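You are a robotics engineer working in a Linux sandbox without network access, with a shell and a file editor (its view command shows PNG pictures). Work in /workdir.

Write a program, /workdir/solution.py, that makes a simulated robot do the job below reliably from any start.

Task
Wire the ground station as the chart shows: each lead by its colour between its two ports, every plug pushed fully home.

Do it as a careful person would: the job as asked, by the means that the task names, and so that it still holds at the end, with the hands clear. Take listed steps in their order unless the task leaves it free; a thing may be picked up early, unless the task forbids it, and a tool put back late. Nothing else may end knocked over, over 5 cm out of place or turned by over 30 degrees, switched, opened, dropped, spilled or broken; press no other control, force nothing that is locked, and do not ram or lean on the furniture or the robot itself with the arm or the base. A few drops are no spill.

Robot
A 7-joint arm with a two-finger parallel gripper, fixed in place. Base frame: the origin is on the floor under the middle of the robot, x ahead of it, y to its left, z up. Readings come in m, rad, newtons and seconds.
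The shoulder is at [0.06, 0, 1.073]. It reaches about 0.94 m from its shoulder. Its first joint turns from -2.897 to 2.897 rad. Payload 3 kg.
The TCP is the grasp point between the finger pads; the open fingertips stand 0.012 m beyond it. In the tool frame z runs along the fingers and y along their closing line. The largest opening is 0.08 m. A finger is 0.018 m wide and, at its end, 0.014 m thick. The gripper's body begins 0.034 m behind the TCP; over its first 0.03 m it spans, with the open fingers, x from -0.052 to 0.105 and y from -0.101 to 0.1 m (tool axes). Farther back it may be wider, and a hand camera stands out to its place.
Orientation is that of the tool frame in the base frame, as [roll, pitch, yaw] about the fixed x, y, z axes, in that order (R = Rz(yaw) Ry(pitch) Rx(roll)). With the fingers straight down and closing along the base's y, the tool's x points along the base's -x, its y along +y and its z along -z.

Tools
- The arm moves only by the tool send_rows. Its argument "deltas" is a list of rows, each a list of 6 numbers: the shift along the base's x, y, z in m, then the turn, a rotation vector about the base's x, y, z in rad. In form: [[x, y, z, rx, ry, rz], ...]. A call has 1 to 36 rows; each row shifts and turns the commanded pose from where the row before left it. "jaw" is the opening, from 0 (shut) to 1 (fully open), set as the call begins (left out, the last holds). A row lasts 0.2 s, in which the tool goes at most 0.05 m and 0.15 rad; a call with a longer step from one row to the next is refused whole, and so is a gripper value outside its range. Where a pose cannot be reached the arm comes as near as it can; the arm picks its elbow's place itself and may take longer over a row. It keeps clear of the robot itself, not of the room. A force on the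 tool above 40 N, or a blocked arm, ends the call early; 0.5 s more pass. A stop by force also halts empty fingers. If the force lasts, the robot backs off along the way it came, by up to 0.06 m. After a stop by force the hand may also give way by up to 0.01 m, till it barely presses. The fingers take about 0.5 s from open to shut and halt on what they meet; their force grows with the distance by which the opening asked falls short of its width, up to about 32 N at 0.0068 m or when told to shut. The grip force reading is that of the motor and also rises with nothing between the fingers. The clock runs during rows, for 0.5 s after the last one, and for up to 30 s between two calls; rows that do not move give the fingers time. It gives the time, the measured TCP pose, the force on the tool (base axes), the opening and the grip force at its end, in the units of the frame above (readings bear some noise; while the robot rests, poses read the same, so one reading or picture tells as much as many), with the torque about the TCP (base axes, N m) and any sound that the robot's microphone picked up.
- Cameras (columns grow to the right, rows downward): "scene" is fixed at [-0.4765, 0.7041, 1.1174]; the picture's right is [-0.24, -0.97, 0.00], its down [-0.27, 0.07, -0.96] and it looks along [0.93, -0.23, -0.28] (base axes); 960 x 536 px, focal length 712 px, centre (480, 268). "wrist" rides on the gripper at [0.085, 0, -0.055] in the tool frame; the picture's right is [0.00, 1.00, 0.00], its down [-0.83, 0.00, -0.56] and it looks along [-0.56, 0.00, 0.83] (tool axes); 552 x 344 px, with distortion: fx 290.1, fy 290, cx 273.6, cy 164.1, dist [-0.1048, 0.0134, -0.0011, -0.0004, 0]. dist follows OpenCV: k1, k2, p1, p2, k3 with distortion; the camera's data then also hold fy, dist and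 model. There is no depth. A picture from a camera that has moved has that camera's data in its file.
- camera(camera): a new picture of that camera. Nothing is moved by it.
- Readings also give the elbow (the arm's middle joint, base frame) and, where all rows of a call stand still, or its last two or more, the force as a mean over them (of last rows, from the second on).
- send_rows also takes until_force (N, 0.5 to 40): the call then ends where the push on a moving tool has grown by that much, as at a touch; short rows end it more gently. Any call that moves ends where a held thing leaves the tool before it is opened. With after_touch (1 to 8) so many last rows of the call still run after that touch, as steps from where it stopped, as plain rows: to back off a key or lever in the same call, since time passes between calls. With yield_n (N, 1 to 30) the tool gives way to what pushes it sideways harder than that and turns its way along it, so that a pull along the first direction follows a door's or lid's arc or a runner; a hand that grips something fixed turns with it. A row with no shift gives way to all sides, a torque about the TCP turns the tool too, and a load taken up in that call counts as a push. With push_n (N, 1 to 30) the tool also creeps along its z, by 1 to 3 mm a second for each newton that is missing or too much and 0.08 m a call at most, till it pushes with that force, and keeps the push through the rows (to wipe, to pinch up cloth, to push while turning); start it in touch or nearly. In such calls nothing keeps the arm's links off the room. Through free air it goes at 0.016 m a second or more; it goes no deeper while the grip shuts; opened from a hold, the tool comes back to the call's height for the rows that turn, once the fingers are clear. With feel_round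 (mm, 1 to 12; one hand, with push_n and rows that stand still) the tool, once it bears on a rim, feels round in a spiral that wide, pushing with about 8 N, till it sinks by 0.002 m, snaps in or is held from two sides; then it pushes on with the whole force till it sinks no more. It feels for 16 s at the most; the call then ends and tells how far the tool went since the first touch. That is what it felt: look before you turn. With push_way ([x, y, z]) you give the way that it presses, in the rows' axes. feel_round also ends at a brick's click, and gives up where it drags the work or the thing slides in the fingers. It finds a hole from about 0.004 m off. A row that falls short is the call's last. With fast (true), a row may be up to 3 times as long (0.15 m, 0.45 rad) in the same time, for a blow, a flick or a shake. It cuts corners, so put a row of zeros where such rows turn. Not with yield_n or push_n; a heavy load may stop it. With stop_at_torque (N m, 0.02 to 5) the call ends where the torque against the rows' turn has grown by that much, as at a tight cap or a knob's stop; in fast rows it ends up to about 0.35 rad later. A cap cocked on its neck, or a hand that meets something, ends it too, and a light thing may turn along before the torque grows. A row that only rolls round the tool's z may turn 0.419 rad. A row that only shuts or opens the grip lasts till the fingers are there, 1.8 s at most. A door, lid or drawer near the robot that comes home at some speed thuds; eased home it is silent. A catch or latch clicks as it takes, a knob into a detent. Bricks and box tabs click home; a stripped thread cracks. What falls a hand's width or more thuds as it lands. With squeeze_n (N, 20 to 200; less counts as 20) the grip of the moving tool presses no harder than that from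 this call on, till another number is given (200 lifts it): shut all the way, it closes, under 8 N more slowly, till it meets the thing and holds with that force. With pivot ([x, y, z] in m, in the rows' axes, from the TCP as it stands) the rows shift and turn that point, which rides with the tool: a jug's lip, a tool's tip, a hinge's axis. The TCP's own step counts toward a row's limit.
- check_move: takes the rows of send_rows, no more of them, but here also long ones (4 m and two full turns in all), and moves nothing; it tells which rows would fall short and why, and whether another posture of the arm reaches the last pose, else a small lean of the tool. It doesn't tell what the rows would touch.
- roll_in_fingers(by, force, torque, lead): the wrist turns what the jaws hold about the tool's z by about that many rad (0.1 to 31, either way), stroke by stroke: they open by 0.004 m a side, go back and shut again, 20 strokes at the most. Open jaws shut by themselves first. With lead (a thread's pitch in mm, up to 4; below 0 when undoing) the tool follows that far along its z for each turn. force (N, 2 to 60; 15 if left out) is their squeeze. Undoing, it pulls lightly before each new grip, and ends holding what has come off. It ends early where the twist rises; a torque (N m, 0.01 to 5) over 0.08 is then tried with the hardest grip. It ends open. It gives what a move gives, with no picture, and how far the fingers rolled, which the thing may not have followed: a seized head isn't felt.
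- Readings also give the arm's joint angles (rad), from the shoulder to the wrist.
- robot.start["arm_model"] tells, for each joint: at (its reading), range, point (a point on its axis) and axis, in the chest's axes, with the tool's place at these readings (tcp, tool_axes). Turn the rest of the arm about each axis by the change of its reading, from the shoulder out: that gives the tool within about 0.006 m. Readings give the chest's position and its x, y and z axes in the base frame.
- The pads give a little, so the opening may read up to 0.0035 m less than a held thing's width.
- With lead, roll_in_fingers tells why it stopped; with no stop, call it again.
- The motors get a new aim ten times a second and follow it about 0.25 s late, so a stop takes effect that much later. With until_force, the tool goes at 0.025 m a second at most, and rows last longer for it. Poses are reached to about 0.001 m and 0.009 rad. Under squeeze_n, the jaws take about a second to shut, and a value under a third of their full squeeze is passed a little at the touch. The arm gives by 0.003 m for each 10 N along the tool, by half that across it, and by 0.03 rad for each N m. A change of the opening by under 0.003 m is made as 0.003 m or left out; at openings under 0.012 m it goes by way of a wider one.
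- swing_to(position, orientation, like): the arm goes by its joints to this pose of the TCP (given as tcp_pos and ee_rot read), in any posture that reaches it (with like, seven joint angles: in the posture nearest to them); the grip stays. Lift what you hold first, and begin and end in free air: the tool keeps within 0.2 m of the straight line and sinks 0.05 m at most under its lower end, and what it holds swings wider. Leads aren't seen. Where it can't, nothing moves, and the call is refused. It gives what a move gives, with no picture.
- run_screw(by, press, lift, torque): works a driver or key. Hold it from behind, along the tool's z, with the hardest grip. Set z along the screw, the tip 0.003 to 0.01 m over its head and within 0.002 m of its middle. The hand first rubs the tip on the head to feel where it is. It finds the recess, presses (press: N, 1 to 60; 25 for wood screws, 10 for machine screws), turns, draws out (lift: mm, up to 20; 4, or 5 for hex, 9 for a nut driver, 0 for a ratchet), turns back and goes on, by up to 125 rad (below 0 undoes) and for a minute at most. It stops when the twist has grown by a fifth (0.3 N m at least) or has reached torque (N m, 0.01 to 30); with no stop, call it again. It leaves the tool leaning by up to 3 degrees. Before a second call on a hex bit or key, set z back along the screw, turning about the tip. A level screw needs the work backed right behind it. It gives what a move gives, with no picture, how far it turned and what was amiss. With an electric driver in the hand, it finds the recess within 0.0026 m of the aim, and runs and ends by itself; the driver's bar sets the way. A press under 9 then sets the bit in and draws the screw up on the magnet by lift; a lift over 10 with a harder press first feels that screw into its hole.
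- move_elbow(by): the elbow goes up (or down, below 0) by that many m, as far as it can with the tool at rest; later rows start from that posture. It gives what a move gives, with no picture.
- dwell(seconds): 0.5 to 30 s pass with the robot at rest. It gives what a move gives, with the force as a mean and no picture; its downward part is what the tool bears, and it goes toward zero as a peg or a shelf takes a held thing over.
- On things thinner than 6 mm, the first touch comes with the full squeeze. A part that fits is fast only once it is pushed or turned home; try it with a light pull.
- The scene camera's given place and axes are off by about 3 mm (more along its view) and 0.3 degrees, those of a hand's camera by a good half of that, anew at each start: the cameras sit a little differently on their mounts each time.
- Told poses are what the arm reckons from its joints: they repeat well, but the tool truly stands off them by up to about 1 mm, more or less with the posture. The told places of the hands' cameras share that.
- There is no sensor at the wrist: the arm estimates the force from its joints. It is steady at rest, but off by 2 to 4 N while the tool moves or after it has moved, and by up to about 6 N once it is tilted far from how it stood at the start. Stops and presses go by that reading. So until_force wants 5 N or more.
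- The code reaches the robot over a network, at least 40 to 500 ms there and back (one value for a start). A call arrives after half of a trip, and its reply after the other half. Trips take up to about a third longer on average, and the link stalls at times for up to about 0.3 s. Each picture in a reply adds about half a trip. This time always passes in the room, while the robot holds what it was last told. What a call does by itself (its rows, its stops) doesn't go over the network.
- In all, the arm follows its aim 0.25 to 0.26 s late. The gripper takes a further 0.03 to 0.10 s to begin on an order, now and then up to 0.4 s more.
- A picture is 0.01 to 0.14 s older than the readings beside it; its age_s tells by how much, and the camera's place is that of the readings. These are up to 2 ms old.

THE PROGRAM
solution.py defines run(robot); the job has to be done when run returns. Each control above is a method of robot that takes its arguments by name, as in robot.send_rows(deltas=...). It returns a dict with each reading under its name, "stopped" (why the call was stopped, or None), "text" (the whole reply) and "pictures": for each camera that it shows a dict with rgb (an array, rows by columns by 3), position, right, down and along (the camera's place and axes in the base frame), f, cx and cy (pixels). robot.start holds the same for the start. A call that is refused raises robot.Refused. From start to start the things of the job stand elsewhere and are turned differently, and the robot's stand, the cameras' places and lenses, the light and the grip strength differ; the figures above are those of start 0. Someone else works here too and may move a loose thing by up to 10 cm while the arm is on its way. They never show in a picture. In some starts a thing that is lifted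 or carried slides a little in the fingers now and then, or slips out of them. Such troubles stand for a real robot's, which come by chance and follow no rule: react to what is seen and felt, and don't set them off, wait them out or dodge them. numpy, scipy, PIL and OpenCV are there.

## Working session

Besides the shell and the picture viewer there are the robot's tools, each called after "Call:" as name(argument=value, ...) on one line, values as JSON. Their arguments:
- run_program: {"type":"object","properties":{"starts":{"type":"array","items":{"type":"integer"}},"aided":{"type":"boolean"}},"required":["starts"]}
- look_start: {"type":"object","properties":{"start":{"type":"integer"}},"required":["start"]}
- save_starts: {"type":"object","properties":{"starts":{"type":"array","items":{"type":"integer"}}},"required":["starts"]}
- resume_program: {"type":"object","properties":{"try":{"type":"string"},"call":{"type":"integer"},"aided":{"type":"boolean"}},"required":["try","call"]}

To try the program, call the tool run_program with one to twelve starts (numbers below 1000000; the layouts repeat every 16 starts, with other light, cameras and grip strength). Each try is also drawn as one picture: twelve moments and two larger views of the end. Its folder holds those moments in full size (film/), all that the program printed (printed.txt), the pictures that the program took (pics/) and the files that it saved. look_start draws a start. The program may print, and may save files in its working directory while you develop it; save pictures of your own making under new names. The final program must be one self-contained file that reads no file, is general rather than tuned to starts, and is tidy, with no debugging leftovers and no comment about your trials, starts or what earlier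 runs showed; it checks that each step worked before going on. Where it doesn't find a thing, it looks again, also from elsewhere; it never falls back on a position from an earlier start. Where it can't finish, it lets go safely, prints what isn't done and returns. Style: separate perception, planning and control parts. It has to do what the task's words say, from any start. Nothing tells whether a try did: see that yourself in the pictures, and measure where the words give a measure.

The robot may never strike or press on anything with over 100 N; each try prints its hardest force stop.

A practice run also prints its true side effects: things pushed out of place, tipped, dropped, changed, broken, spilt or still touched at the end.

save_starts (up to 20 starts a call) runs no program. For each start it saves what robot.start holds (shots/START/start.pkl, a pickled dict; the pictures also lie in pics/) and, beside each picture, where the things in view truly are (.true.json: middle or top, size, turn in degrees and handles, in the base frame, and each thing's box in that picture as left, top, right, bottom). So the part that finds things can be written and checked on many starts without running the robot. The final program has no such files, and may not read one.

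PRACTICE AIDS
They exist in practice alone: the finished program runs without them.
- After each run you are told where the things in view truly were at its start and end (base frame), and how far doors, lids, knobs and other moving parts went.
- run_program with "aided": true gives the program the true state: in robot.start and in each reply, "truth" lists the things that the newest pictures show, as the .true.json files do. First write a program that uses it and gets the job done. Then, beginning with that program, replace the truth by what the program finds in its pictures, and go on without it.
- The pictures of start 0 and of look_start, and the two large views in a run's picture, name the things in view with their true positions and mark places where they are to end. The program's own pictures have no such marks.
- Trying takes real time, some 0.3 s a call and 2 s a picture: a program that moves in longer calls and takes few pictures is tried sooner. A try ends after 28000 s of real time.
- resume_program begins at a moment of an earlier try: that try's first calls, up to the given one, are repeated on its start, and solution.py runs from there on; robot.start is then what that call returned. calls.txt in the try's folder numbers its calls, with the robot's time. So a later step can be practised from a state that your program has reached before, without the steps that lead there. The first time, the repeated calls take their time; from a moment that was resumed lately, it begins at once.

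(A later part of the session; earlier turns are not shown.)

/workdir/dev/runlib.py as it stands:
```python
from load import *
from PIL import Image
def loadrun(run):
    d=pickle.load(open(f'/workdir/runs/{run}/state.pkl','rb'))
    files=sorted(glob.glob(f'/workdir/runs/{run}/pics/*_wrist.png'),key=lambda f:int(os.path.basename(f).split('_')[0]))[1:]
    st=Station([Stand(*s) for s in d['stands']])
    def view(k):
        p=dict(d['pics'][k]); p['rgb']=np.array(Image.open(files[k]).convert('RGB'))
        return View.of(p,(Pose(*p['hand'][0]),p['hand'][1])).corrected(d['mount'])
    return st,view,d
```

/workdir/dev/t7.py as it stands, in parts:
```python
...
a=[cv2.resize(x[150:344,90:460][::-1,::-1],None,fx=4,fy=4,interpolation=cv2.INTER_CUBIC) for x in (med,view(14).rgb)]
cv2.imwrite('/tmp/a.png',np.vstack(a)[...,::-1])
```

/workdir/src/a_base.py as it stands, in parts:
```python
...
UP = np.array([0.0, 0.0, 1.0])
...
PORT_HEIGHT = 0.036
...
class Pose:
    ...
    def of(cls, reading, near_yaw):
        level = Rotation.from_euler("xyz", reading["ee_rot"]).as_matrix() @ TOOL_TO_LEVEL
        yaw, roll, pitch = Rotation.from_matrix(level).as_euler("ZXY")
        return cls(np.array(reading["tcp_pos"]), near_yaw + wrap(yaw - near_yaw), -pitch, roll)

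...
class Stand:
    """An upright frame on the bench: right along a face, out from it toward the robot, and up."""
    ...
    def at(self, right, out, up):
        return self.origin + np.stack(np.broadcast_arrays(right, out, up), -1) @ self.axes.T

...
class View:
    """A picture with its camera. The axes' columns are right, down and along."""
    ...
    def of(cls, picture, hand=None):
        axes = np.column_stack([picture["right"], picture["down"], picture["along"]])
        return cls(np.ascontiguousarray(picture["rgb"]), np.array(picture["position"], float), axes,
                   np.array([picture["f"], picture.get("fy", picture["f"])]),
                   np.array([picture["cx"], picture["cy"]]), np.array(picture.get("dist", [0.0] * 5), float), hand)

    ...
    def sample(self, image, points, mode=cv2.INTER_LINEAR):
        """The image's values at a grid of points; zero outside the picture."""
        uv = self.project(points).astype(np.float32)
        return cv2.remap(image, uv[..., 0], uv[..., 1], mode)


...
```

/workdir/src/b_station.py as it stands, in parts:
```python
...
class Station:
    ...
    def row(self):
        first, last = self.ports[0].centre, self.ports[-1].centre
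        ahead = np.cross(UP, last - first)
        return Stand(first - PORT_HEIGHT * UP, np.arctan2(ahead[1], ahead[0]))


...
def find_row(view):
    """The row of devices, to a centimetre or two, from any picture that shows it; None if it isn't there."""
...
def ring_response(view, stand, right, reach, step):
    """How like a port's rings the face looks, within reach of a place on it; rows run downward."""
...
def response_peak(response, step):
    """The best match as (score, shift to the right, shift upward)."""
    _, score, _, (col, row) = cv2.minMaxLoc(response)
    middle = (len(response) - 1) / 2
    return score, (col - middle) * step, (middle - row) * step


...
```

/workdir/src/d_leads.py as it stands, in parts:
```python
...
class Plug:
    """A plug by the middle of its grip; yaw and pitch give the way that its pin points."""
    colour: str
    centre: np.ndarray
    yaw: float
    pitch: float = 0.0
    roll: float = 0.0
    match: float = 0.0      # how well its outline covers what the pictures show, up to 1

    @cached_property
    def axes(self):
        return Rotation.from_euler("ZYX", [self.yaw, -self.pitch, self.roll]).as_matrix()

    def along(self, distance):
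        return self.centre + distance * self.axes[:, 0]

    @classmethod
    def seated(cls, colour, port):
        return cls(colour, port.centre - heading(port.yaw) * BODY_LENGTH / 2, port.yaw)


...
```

View /workdir/runs/009_start1/maps.png

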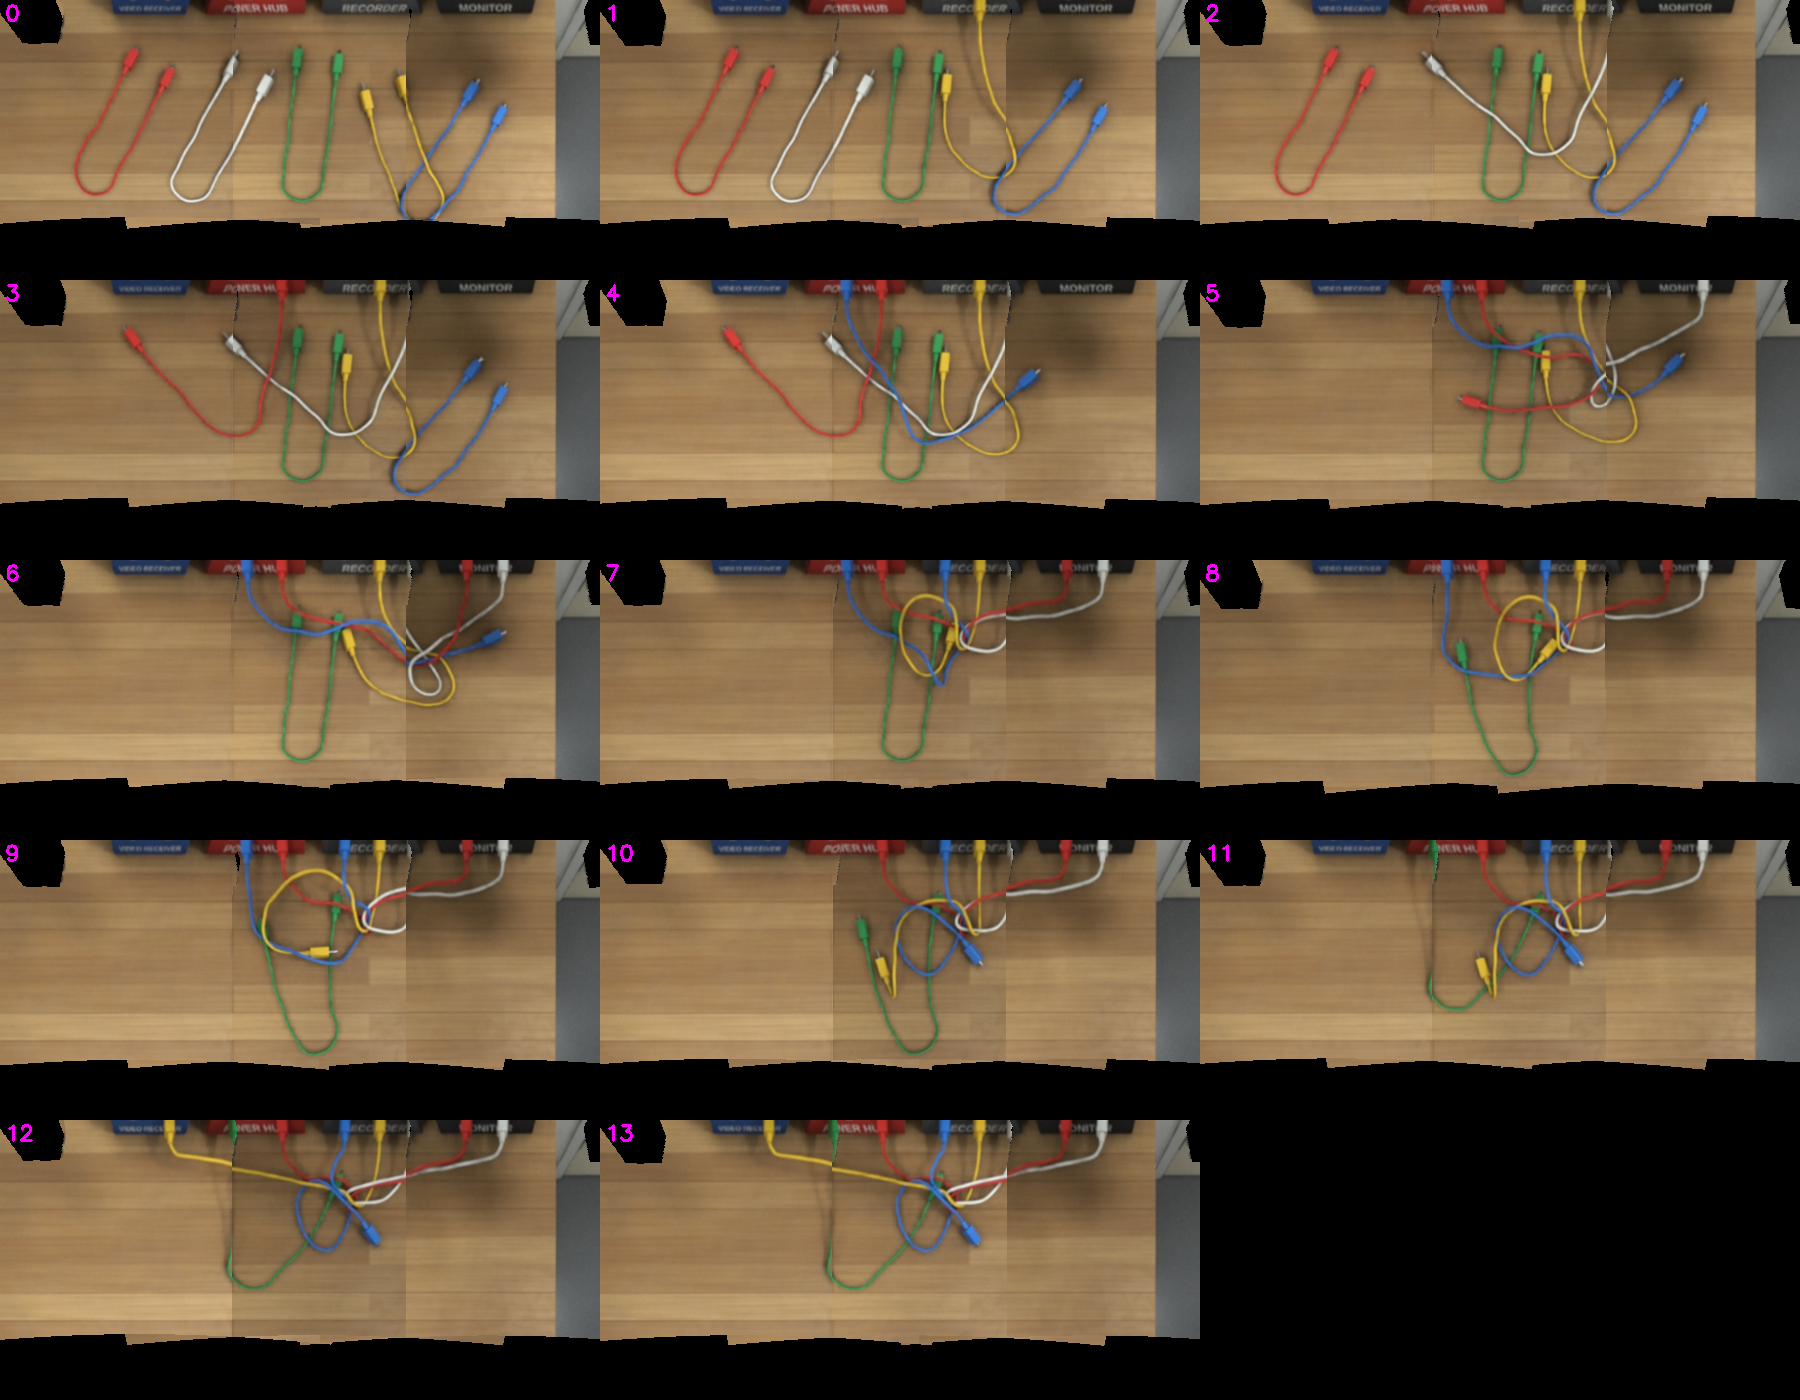

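```bash
cd /workdir; ls -l --time-style=full-iso runs/009_start*/{solution.py,log.txt,film.png,calls.txt} | cut -c30-; grep -B1 -A3 "until_force': 10.*stopped" runs/009_start1/log.txt | cut -c1-170; grep -A14 "== map 2" runs/009_start1/log.txt | tail -3 | cut -c1-150; grep -A24 "== map 2" runs/009_start1/log.txt | tail -10 | cut -c1-250
```

```text
890 1970-01-01 00:00:00.000000000 +0000 runs/009_start0/calls.txt
509 1970-01-01 00:00:00.000000000 +0000 runs/009_start0/film.png
400 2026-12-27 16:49:40.457997267 +0000 runs/009_start0/log.txt
815 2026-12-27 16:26:19.006295400 +0000 runs/009_start0/solution.py
676 1970-01-01 00:00:00.000000000 +0000 runs/009_start1/calls.txt
376 1970-01-01 00:00:00.000000000 +0000 runs/009_start1/film.png
908 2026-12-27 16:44:19.381459054 +0000 runs/009_start1/log.txt
815 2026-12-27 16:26:19.655472761 +0000 runs/009_start1/solution.py
 send 1 {'jaw': 0.0} t 351.2 err [0.3 0.1 3.9] 0.008 F [-1.1 -5.  10.9] w 0.0121  
 send 10 {'until_force': 10} t 357.6 err [ 124.  -116.    -0.3] 0.313 F [5.  1.7 0.6] w 0.0119  stopped in row 6: the force on the tool changed by as much as was asked; t
 REFUSED 0.0119
 send 1 {'until_force': 10} t 358.4 err [-0.4 -0.2 -0. ] 0.006 F [7.7 3.4 0.1] w 0.0119  
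 send 3 {'until_force': 10} t 361.4 err [-2.6 -0.9 -0.4] 0.009 F [3.6 0.1 1.1] w 0.0119  
--
 send 1 {'jaw': 0.0} t 402.0 err [-0.4 -1.  -0.7] 0.013 F [-1.5 -1.3  0.5] w 0.0119  
 send 16 {'until_force': 10} t 409.7 err [ 64.3 -83.2  -0.8] 0.797 F [ 6.1 -1.9 -1.9] w 0.0119  stopped in row 11: the force on the tool changed by as much as was asked; 
 REFUSED 0.0119
 send 1 {'until_force': 10} t 410.5 err [-0.2 -0.2 -0.5] 0.017 F [ 6.4 -1.1 -1.3] w 0.0119  
 send 7 {'until_force': 10} t 419.1 err [ 6.6 23.9 28.4] 0.02 F [1.6 2.8 1.3] w 0.0119  stopped in row 6: the force on the tool changed by as much as was asked; the comma
 send 1 {'until_force': 10} t 420.8 err [-0.1 -0.4  1. ] 0.007 F [0.  3.4 2.2] w 0.0119  
 send 1 {'until_force': 7} t 421.8 err [-0.2  0.2  1.3] 0.007 F [1.4 5.5 0.8] w 0.0119  
 send 1 {'jaw': 0.29} t 423.6 err [0.3 1.3 2. ] 0.009 F [ 1.7  1.2 -0.2] w 0.0229  
 hold [ 0.5  0.  -9.3] -11.2 [err r-0.2 o1.5 u0.2 yaw-0 pitch-17.1 true tilt73]
 send 4 {'until_force': 10} t 132.6 err [-1.   1.3  0.5] 0.009 F [ 0.5 -0.3  1.7] w 0.0121  
 send 1 {} t 133.3 err [-0.9  1.4  0.5] 0.009 F [ 0.1 -0.6  1.4] w 0.0121  
  at [-0.4 13.6  0.2] [0.5 0.4 1.4] 0
 send 1 {'until_force': 7} t 134.6 err [-7.4 -4.6  0.1] 0.009 F [-1.3 -2.8  3.1] w 0.0121  stopped in row 1: the force on the tool changed by as much as was asked; the commanded pose now lies on the row's line, as far along as the tool got
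  at [-0.6  7.5 -0.2] [1.1 2.9 3.1] 0
 send 3 {'push_n': 20, 'feel_round': 4} t 138.9 err [5.4 5.6 0.5] 0.022 F [-0.2 -1.1  0.6] w 0.0121 snap stopped in row 3: it sank and bears again, or is held from two sides; the commanded pose is now the measured one
  at [-0.7 -0.3  0.3] [0.6 0.9 0.6] [-6.2 -7.8  3.2]
  at [-0.7 -0.3  0.3] [0.6 0.9 0.6] [-6.2 -7.8  3.2]
  at [-0.7 -0.3  0.3] [0.6 0.9 0.6] [-6.2 -7.8  3.2]
 send 1 {} t 139.7 err [ 0.   0.2 -0.1] 0.0 F [ 0.1 -0.7  1.3] w 0.0121  
  at [-0.7 -0.3  0.3] [0.6 0.4 1.3] 0
 done True snap -0.0003
```

View /workdir/runs/009_start0/maps.png

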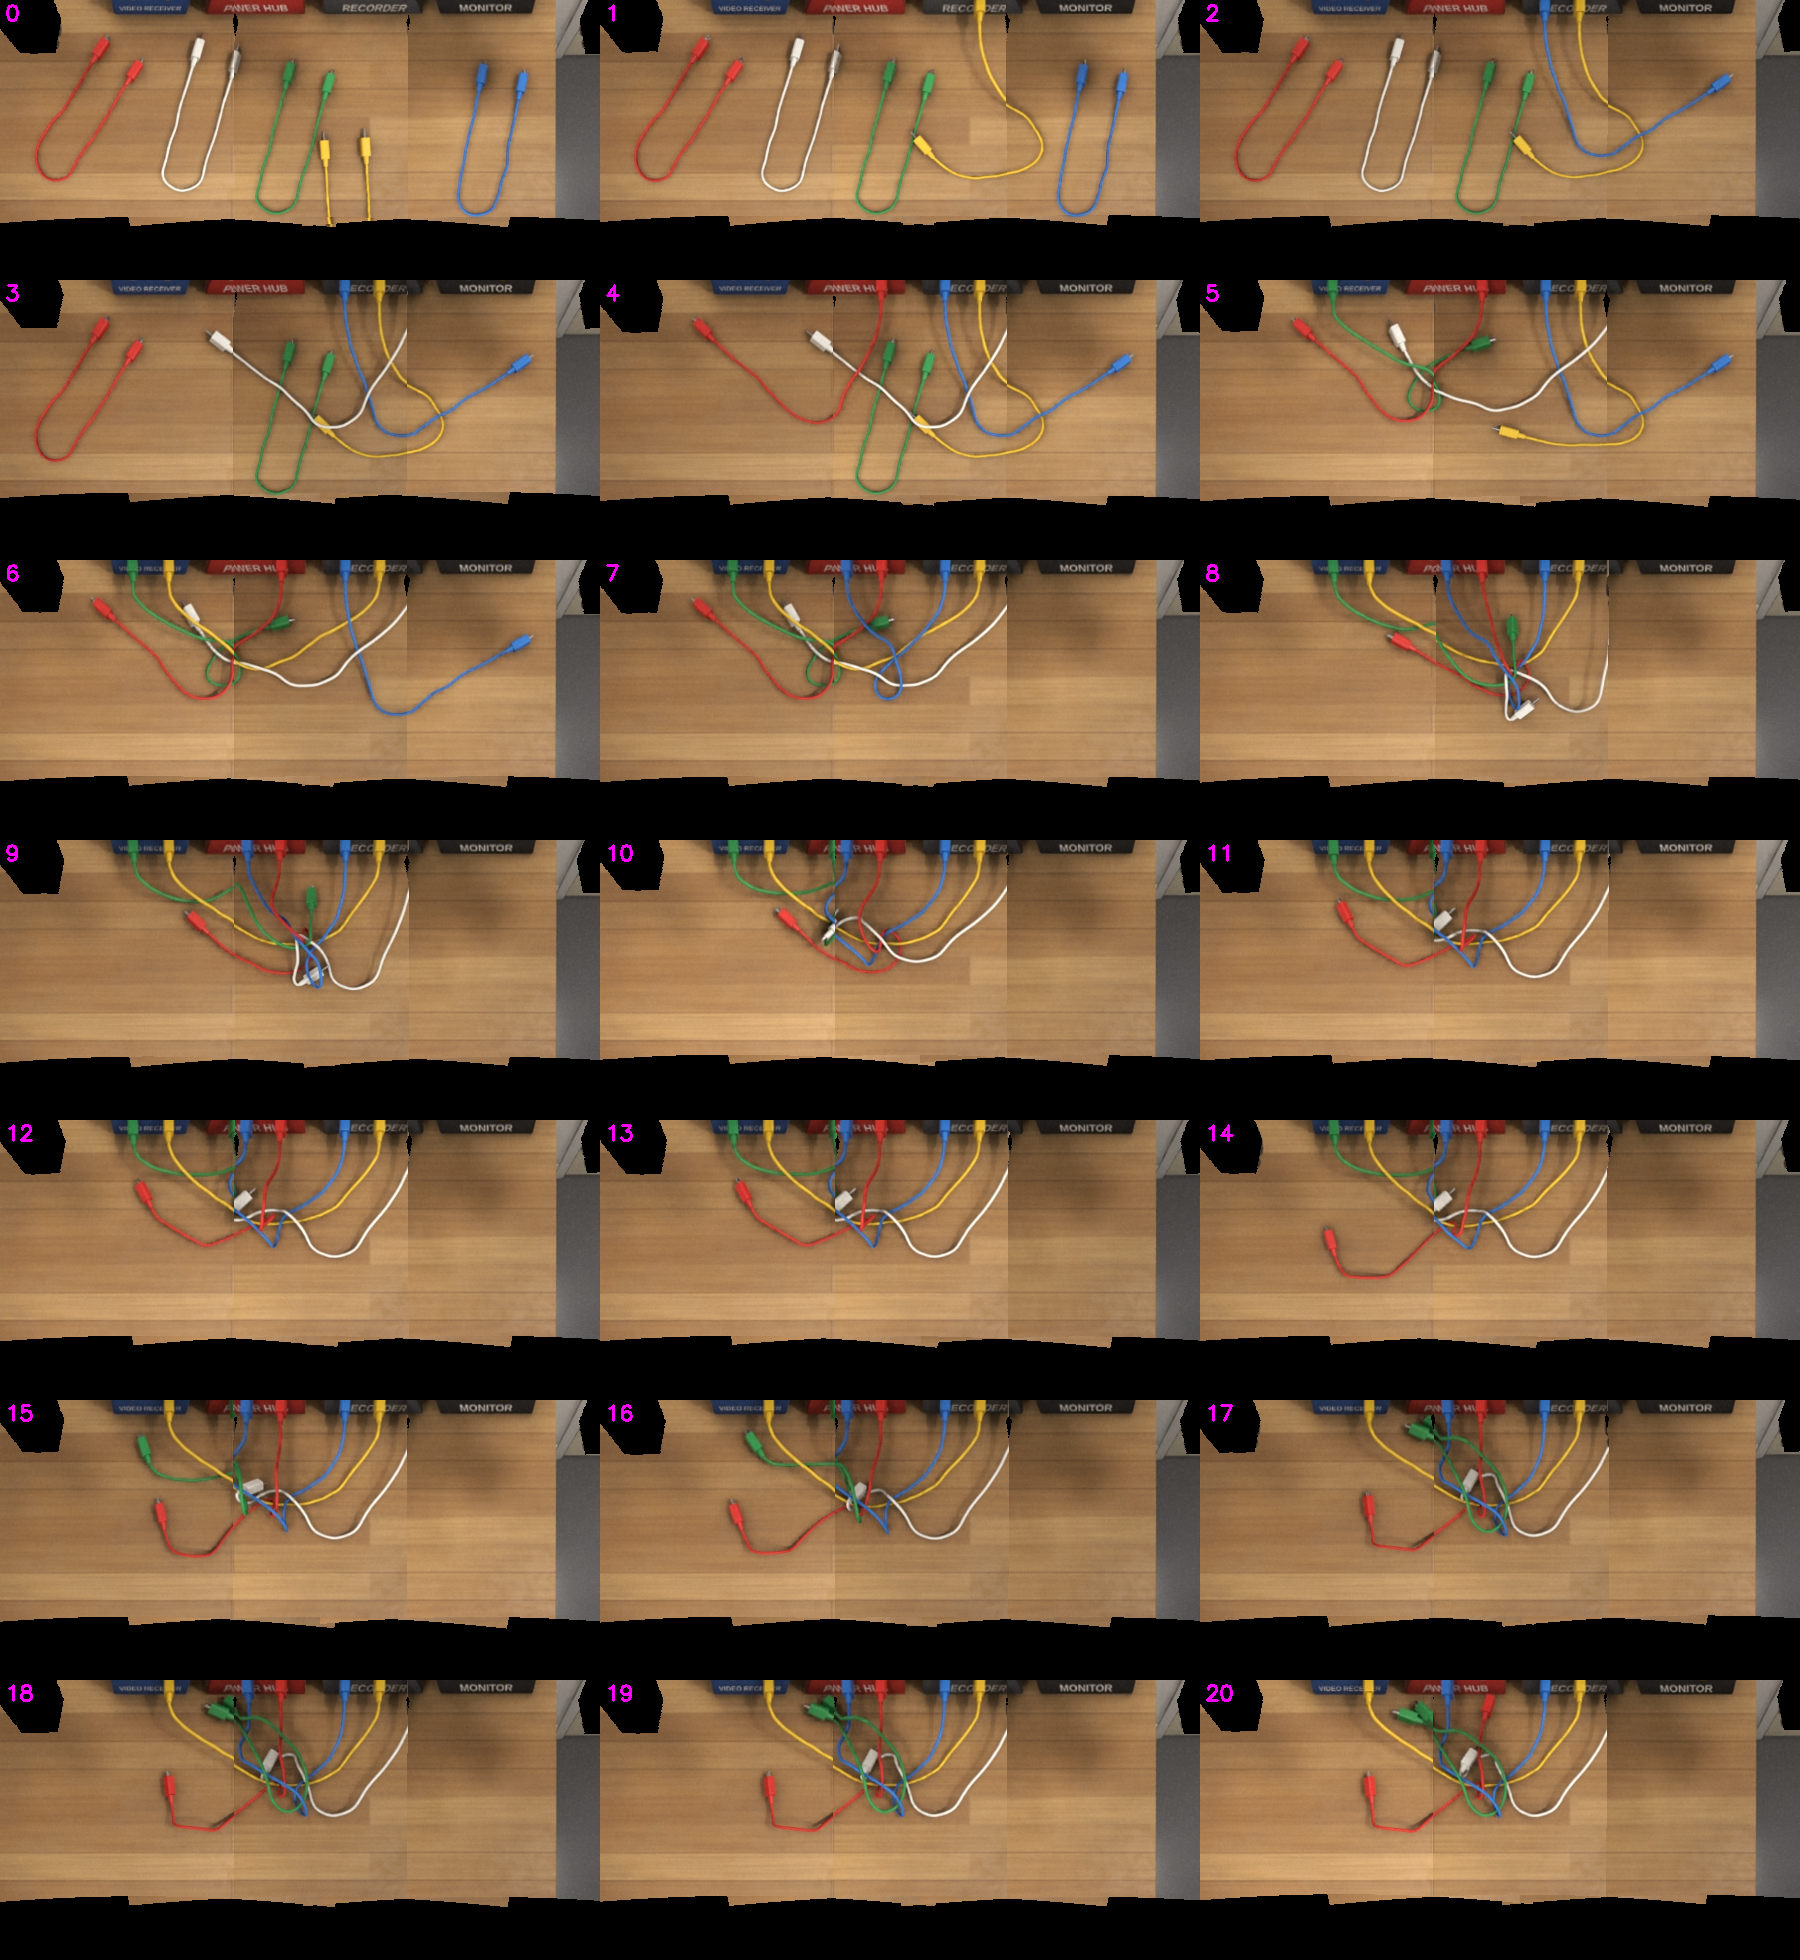

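```bash
cd /workdir/dev; nproc; cat > t11.py <<'EOF'
from runlib import *
ims=[]
for n in range(16):
    s=pickle.load(open(f'/workdir/shots/{n}/start.pkl','rb')); v=View.of(s['pictures']['scene']); row=find_row(v)
    right,out=np.meshgrid(np.arange(-0.45,0.72,0.0026),np.arange(-0.05,0.5,0.0026)); P=row.at(right,out,0.003)
    im=v.sample(v.rgb,P).copy()
    r=np.hypot(P[...,0]-0.06,P[...,1]); im[abs(r-0.80)<0.0015]=(255,0,255); im[abs(r-0.3)<0.0015]=(255,0,255)
    for x in (-0.2,0,0.552): im[::4,int((x+0.45)/0.0026)]=(0,255,255)
    for y in (0,0.2,0.3): im[int((y+0.05)/0.0026),::4]=(0,255,255)
    cv2.putText(im,str(n),(5,20),0,0.6,(255,0,255),2); ims.append(im)
cv2.imwrite('/tmp/a.png',np.vstack([np.hstack(ims[k:k+4]) for k in range(0,16,4)])[...,::-1])
EOF
python3 t11.py
```

```text
2
```

View /tmp/a.png

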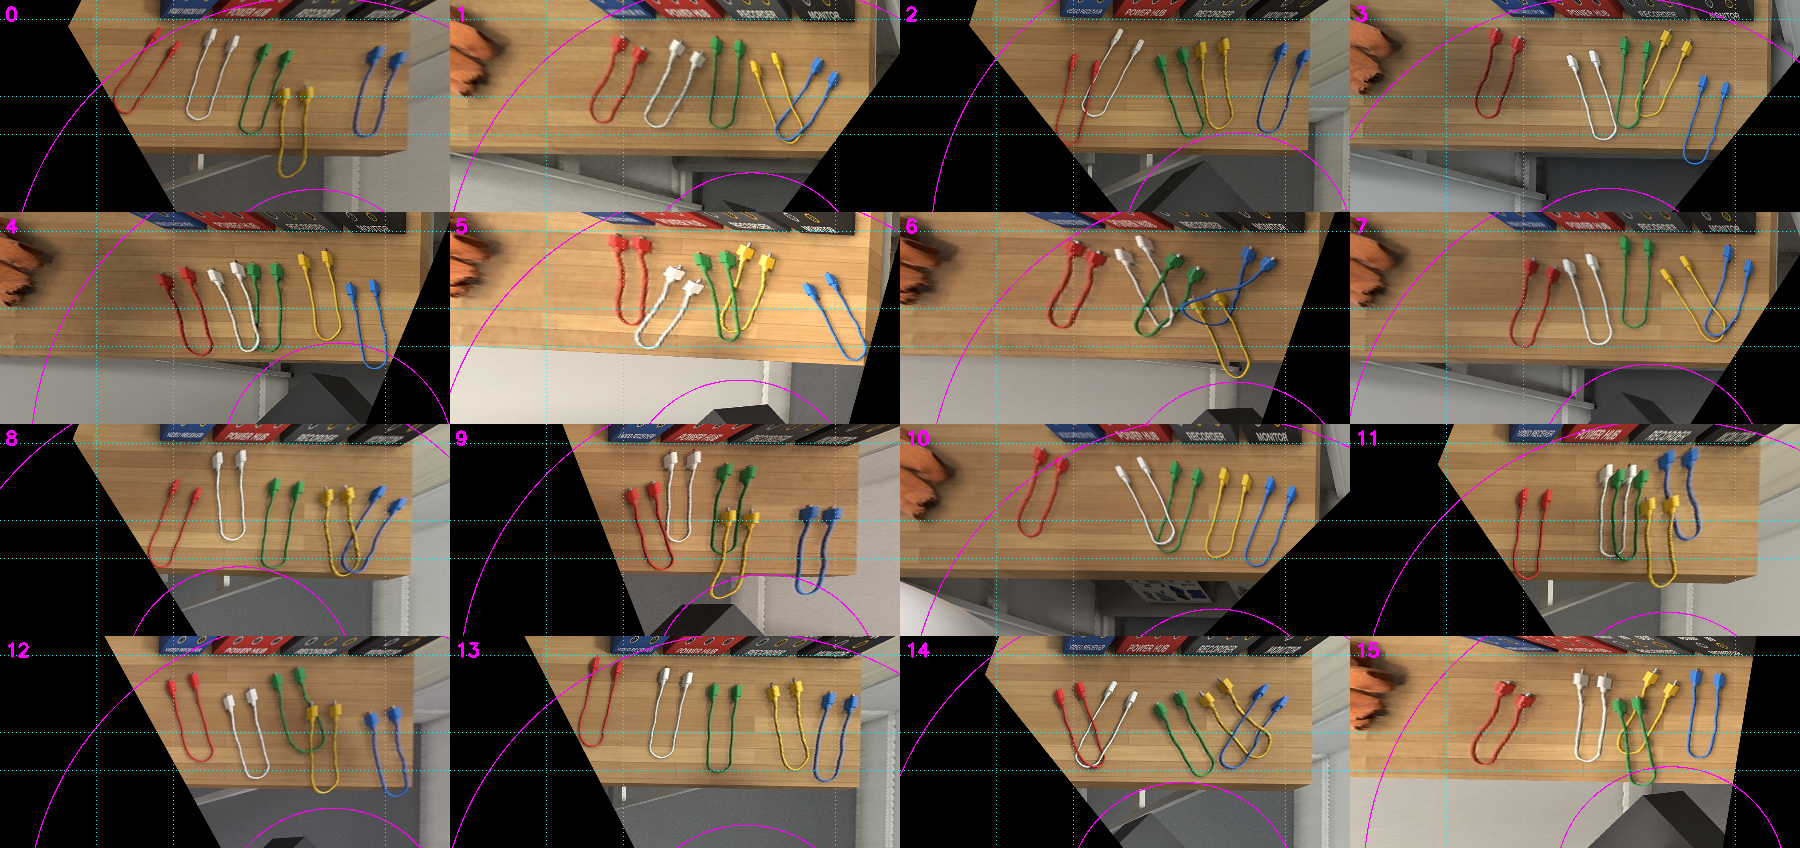

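```bash
cd /workdir; for m in 11 17; do grep -A12 "== map $m " runs/009_start0/log.txt | cut -c1-190 | sed '/MISS/q'; done; cat > dev/t12.py <<'EOF'
from runlib import *
import re
for run in ('009_start1','009_start0'):
    st,view,d=loadrun(run); L=open(f'/workdir/runs/{run}/log.txt').read().split('\n')
    pics=[]; 
    for l in L:
        if l.startswith('  pic'): pics.append(int(l.split()[1]))
        if l.startswith('== map') and int(l.split()[2]) in (0,4,7,10,12,17):
            vs=[view(k) for k in pics[-3:]]; out=[]
            for p in st.ports:
                v=min(vs,key=lambda v:np.linalg.norm(v.position-p.centre))
                out.append(response_peak(ring_response(v,Stand(p.centre-PORT_HEIGHT*UP,p.yaw),0,0.0015,0.0003),0.0003)[0])
            print(run,l.split()[2],np.round(out,2))
EOF
cd dev; python3 t12.py
```

```text
== map 11 2 r(17,90 y26 m89) w(168,108 y-42 z19 p-4 m83)
 choices [('red', 16, 8, 2.1, 0.0)]
 send 16 {'jaw': 0.6} t 499.5 err [ 0.6 -0.3 -0.4] 0.015 F [ 1.7 -0.1 -1.3] w 0.0479  
  pic 65
 closer (16,90 y26 m83) [-0.5  0.6  0.1] [err r-0.3 o-0.3 u-0.8 yaw-1 pitch-0.0 true tilt90]
 grasp 0.0  [0.45 0.2  0.  ] 0.015
 send 4 {'jaw': 0.29} t 501.2 err [ 1.3 -0.6 -0.3] 0.019 F [ 2.8 -0.2 -0.7] w 0.0231  
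 send 1 {} t 501.9 err [ 1.5 -0.6 -1.4] 0.019 F [ 2.7 -0.3 -1.5] w 0.0231  
 send 1 {} t 502.7 err [ 1.1 -0.3 -0.6] 0.019 F [ 2.4  0.1 -1.1] w 0.0231  
 send 1 {'until_force': 7} t 504.0 err [ 1.  -0.1 -0.8] 0.019 F [ 2.7 -0.3 -0.6] w 0.0231  
 send 1 {'jaw': 0.0} t 504.9 err [ 1.  -0.3 -1. ] 0.019 F [ 2.8 -0.3 -0.6] w 0.015  
 send 1 {'jaw': 0.29} t 506.4 err [ 1.  -0.3 -1.1] 0.019 F [ 2.8 -0.3 -0.8] w 0.0228  
 MISS
== map 17 2 r(52,140 y7 m86) w(207,110 y155 z18 p5 m77)
 choices [('red', 51, 8, 5.7, 0.1), ('white', 207, None, 10.7, 5.5)]
 send 15 {'jaw': 0.6} t 698.7 err [ 0.7 -0.3  0.6] 0.002 F [ 1.8 -1.2 -1. ] w 0.0479  
  pic 88
 closer (52,139 y6 m83) [0.4 0.5 0.2] [err r0.1 o0.1 u-0.6 yaw179 pitch-0.0 true tilt90]
 grasp 0.23  [0.1 0.2 0. ] 0.015
 send 4 {'jaw': 0.29} t 700.5 err [ 0.1 -0.9  0.2] 0.003 F [ 1.2 -1.3  0.6] w 0.0228  
 send 1 {'until_force': 7} t 701.8 err [ 0.1 -0.1 -0.2] 0.004 F [ 0.9 -0.5 -0.1] w 0.0228  
 send 1 {'jaw': 0.0} t 702.8 err [ 0.2 -0.1 -0.2] 0.004 F [ 0.8 -0.4  0. ] w 0.0146  
 send 1 {'jaw': 0.29} t 703.8 err [ 0.2 -0.1 -0.2] 0.004 F [ 0.8 -0.6  0. ] w 0.0228  
 MISS
009_start1 0 [0.61 0.57 0.68 0.65 0.66 0.62 0.56 0.54 0.68 0.72]
009_start1 4 [0.61 0.58 0.68 0.21 0.49 0.6  0.14 0.13 0.69 0.72]
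009_start1 7 [0.63 0.58 0.67 0.21 0.48 0.19 0.15 0.14 0.47 0.19]
009_start1 10 [0.61 0.57 0.7  0.65 0.56 0.17 0.11 0.12 0.46 0.19]
009_start1 12 [0.58 0.16 0.12 0.68 0.49 0.19 0.13 0.17 0.45 0.2 ]
009_start0 0 [0.77 0.73 0.81 0.8  0.81 0.8  0.71 0.66 0.85 0.85]
009_start0 4 [0.75 0.72 0.8  0.82 0.53 0.24 0.15 0.06 0.86 0.86]
009_start0 7 [0.25 0.18 0.8  0.27 0.54 0.23 0.16 0.06 0.86 0.86]
009_start0 10 [0.25 0.17 0.15 0.24 0.59 0.28 0.16 0.07 0.86 0.87]
009_start0 12 [0.24 0.18 0.13 0.27 0.59 0.25 0.16 0.15 0.87 0.86]
009_start0 17 [0.77 0.18 0.8  0.27 0.59 0.28 0.15 0.06 0.85 0.86]
```

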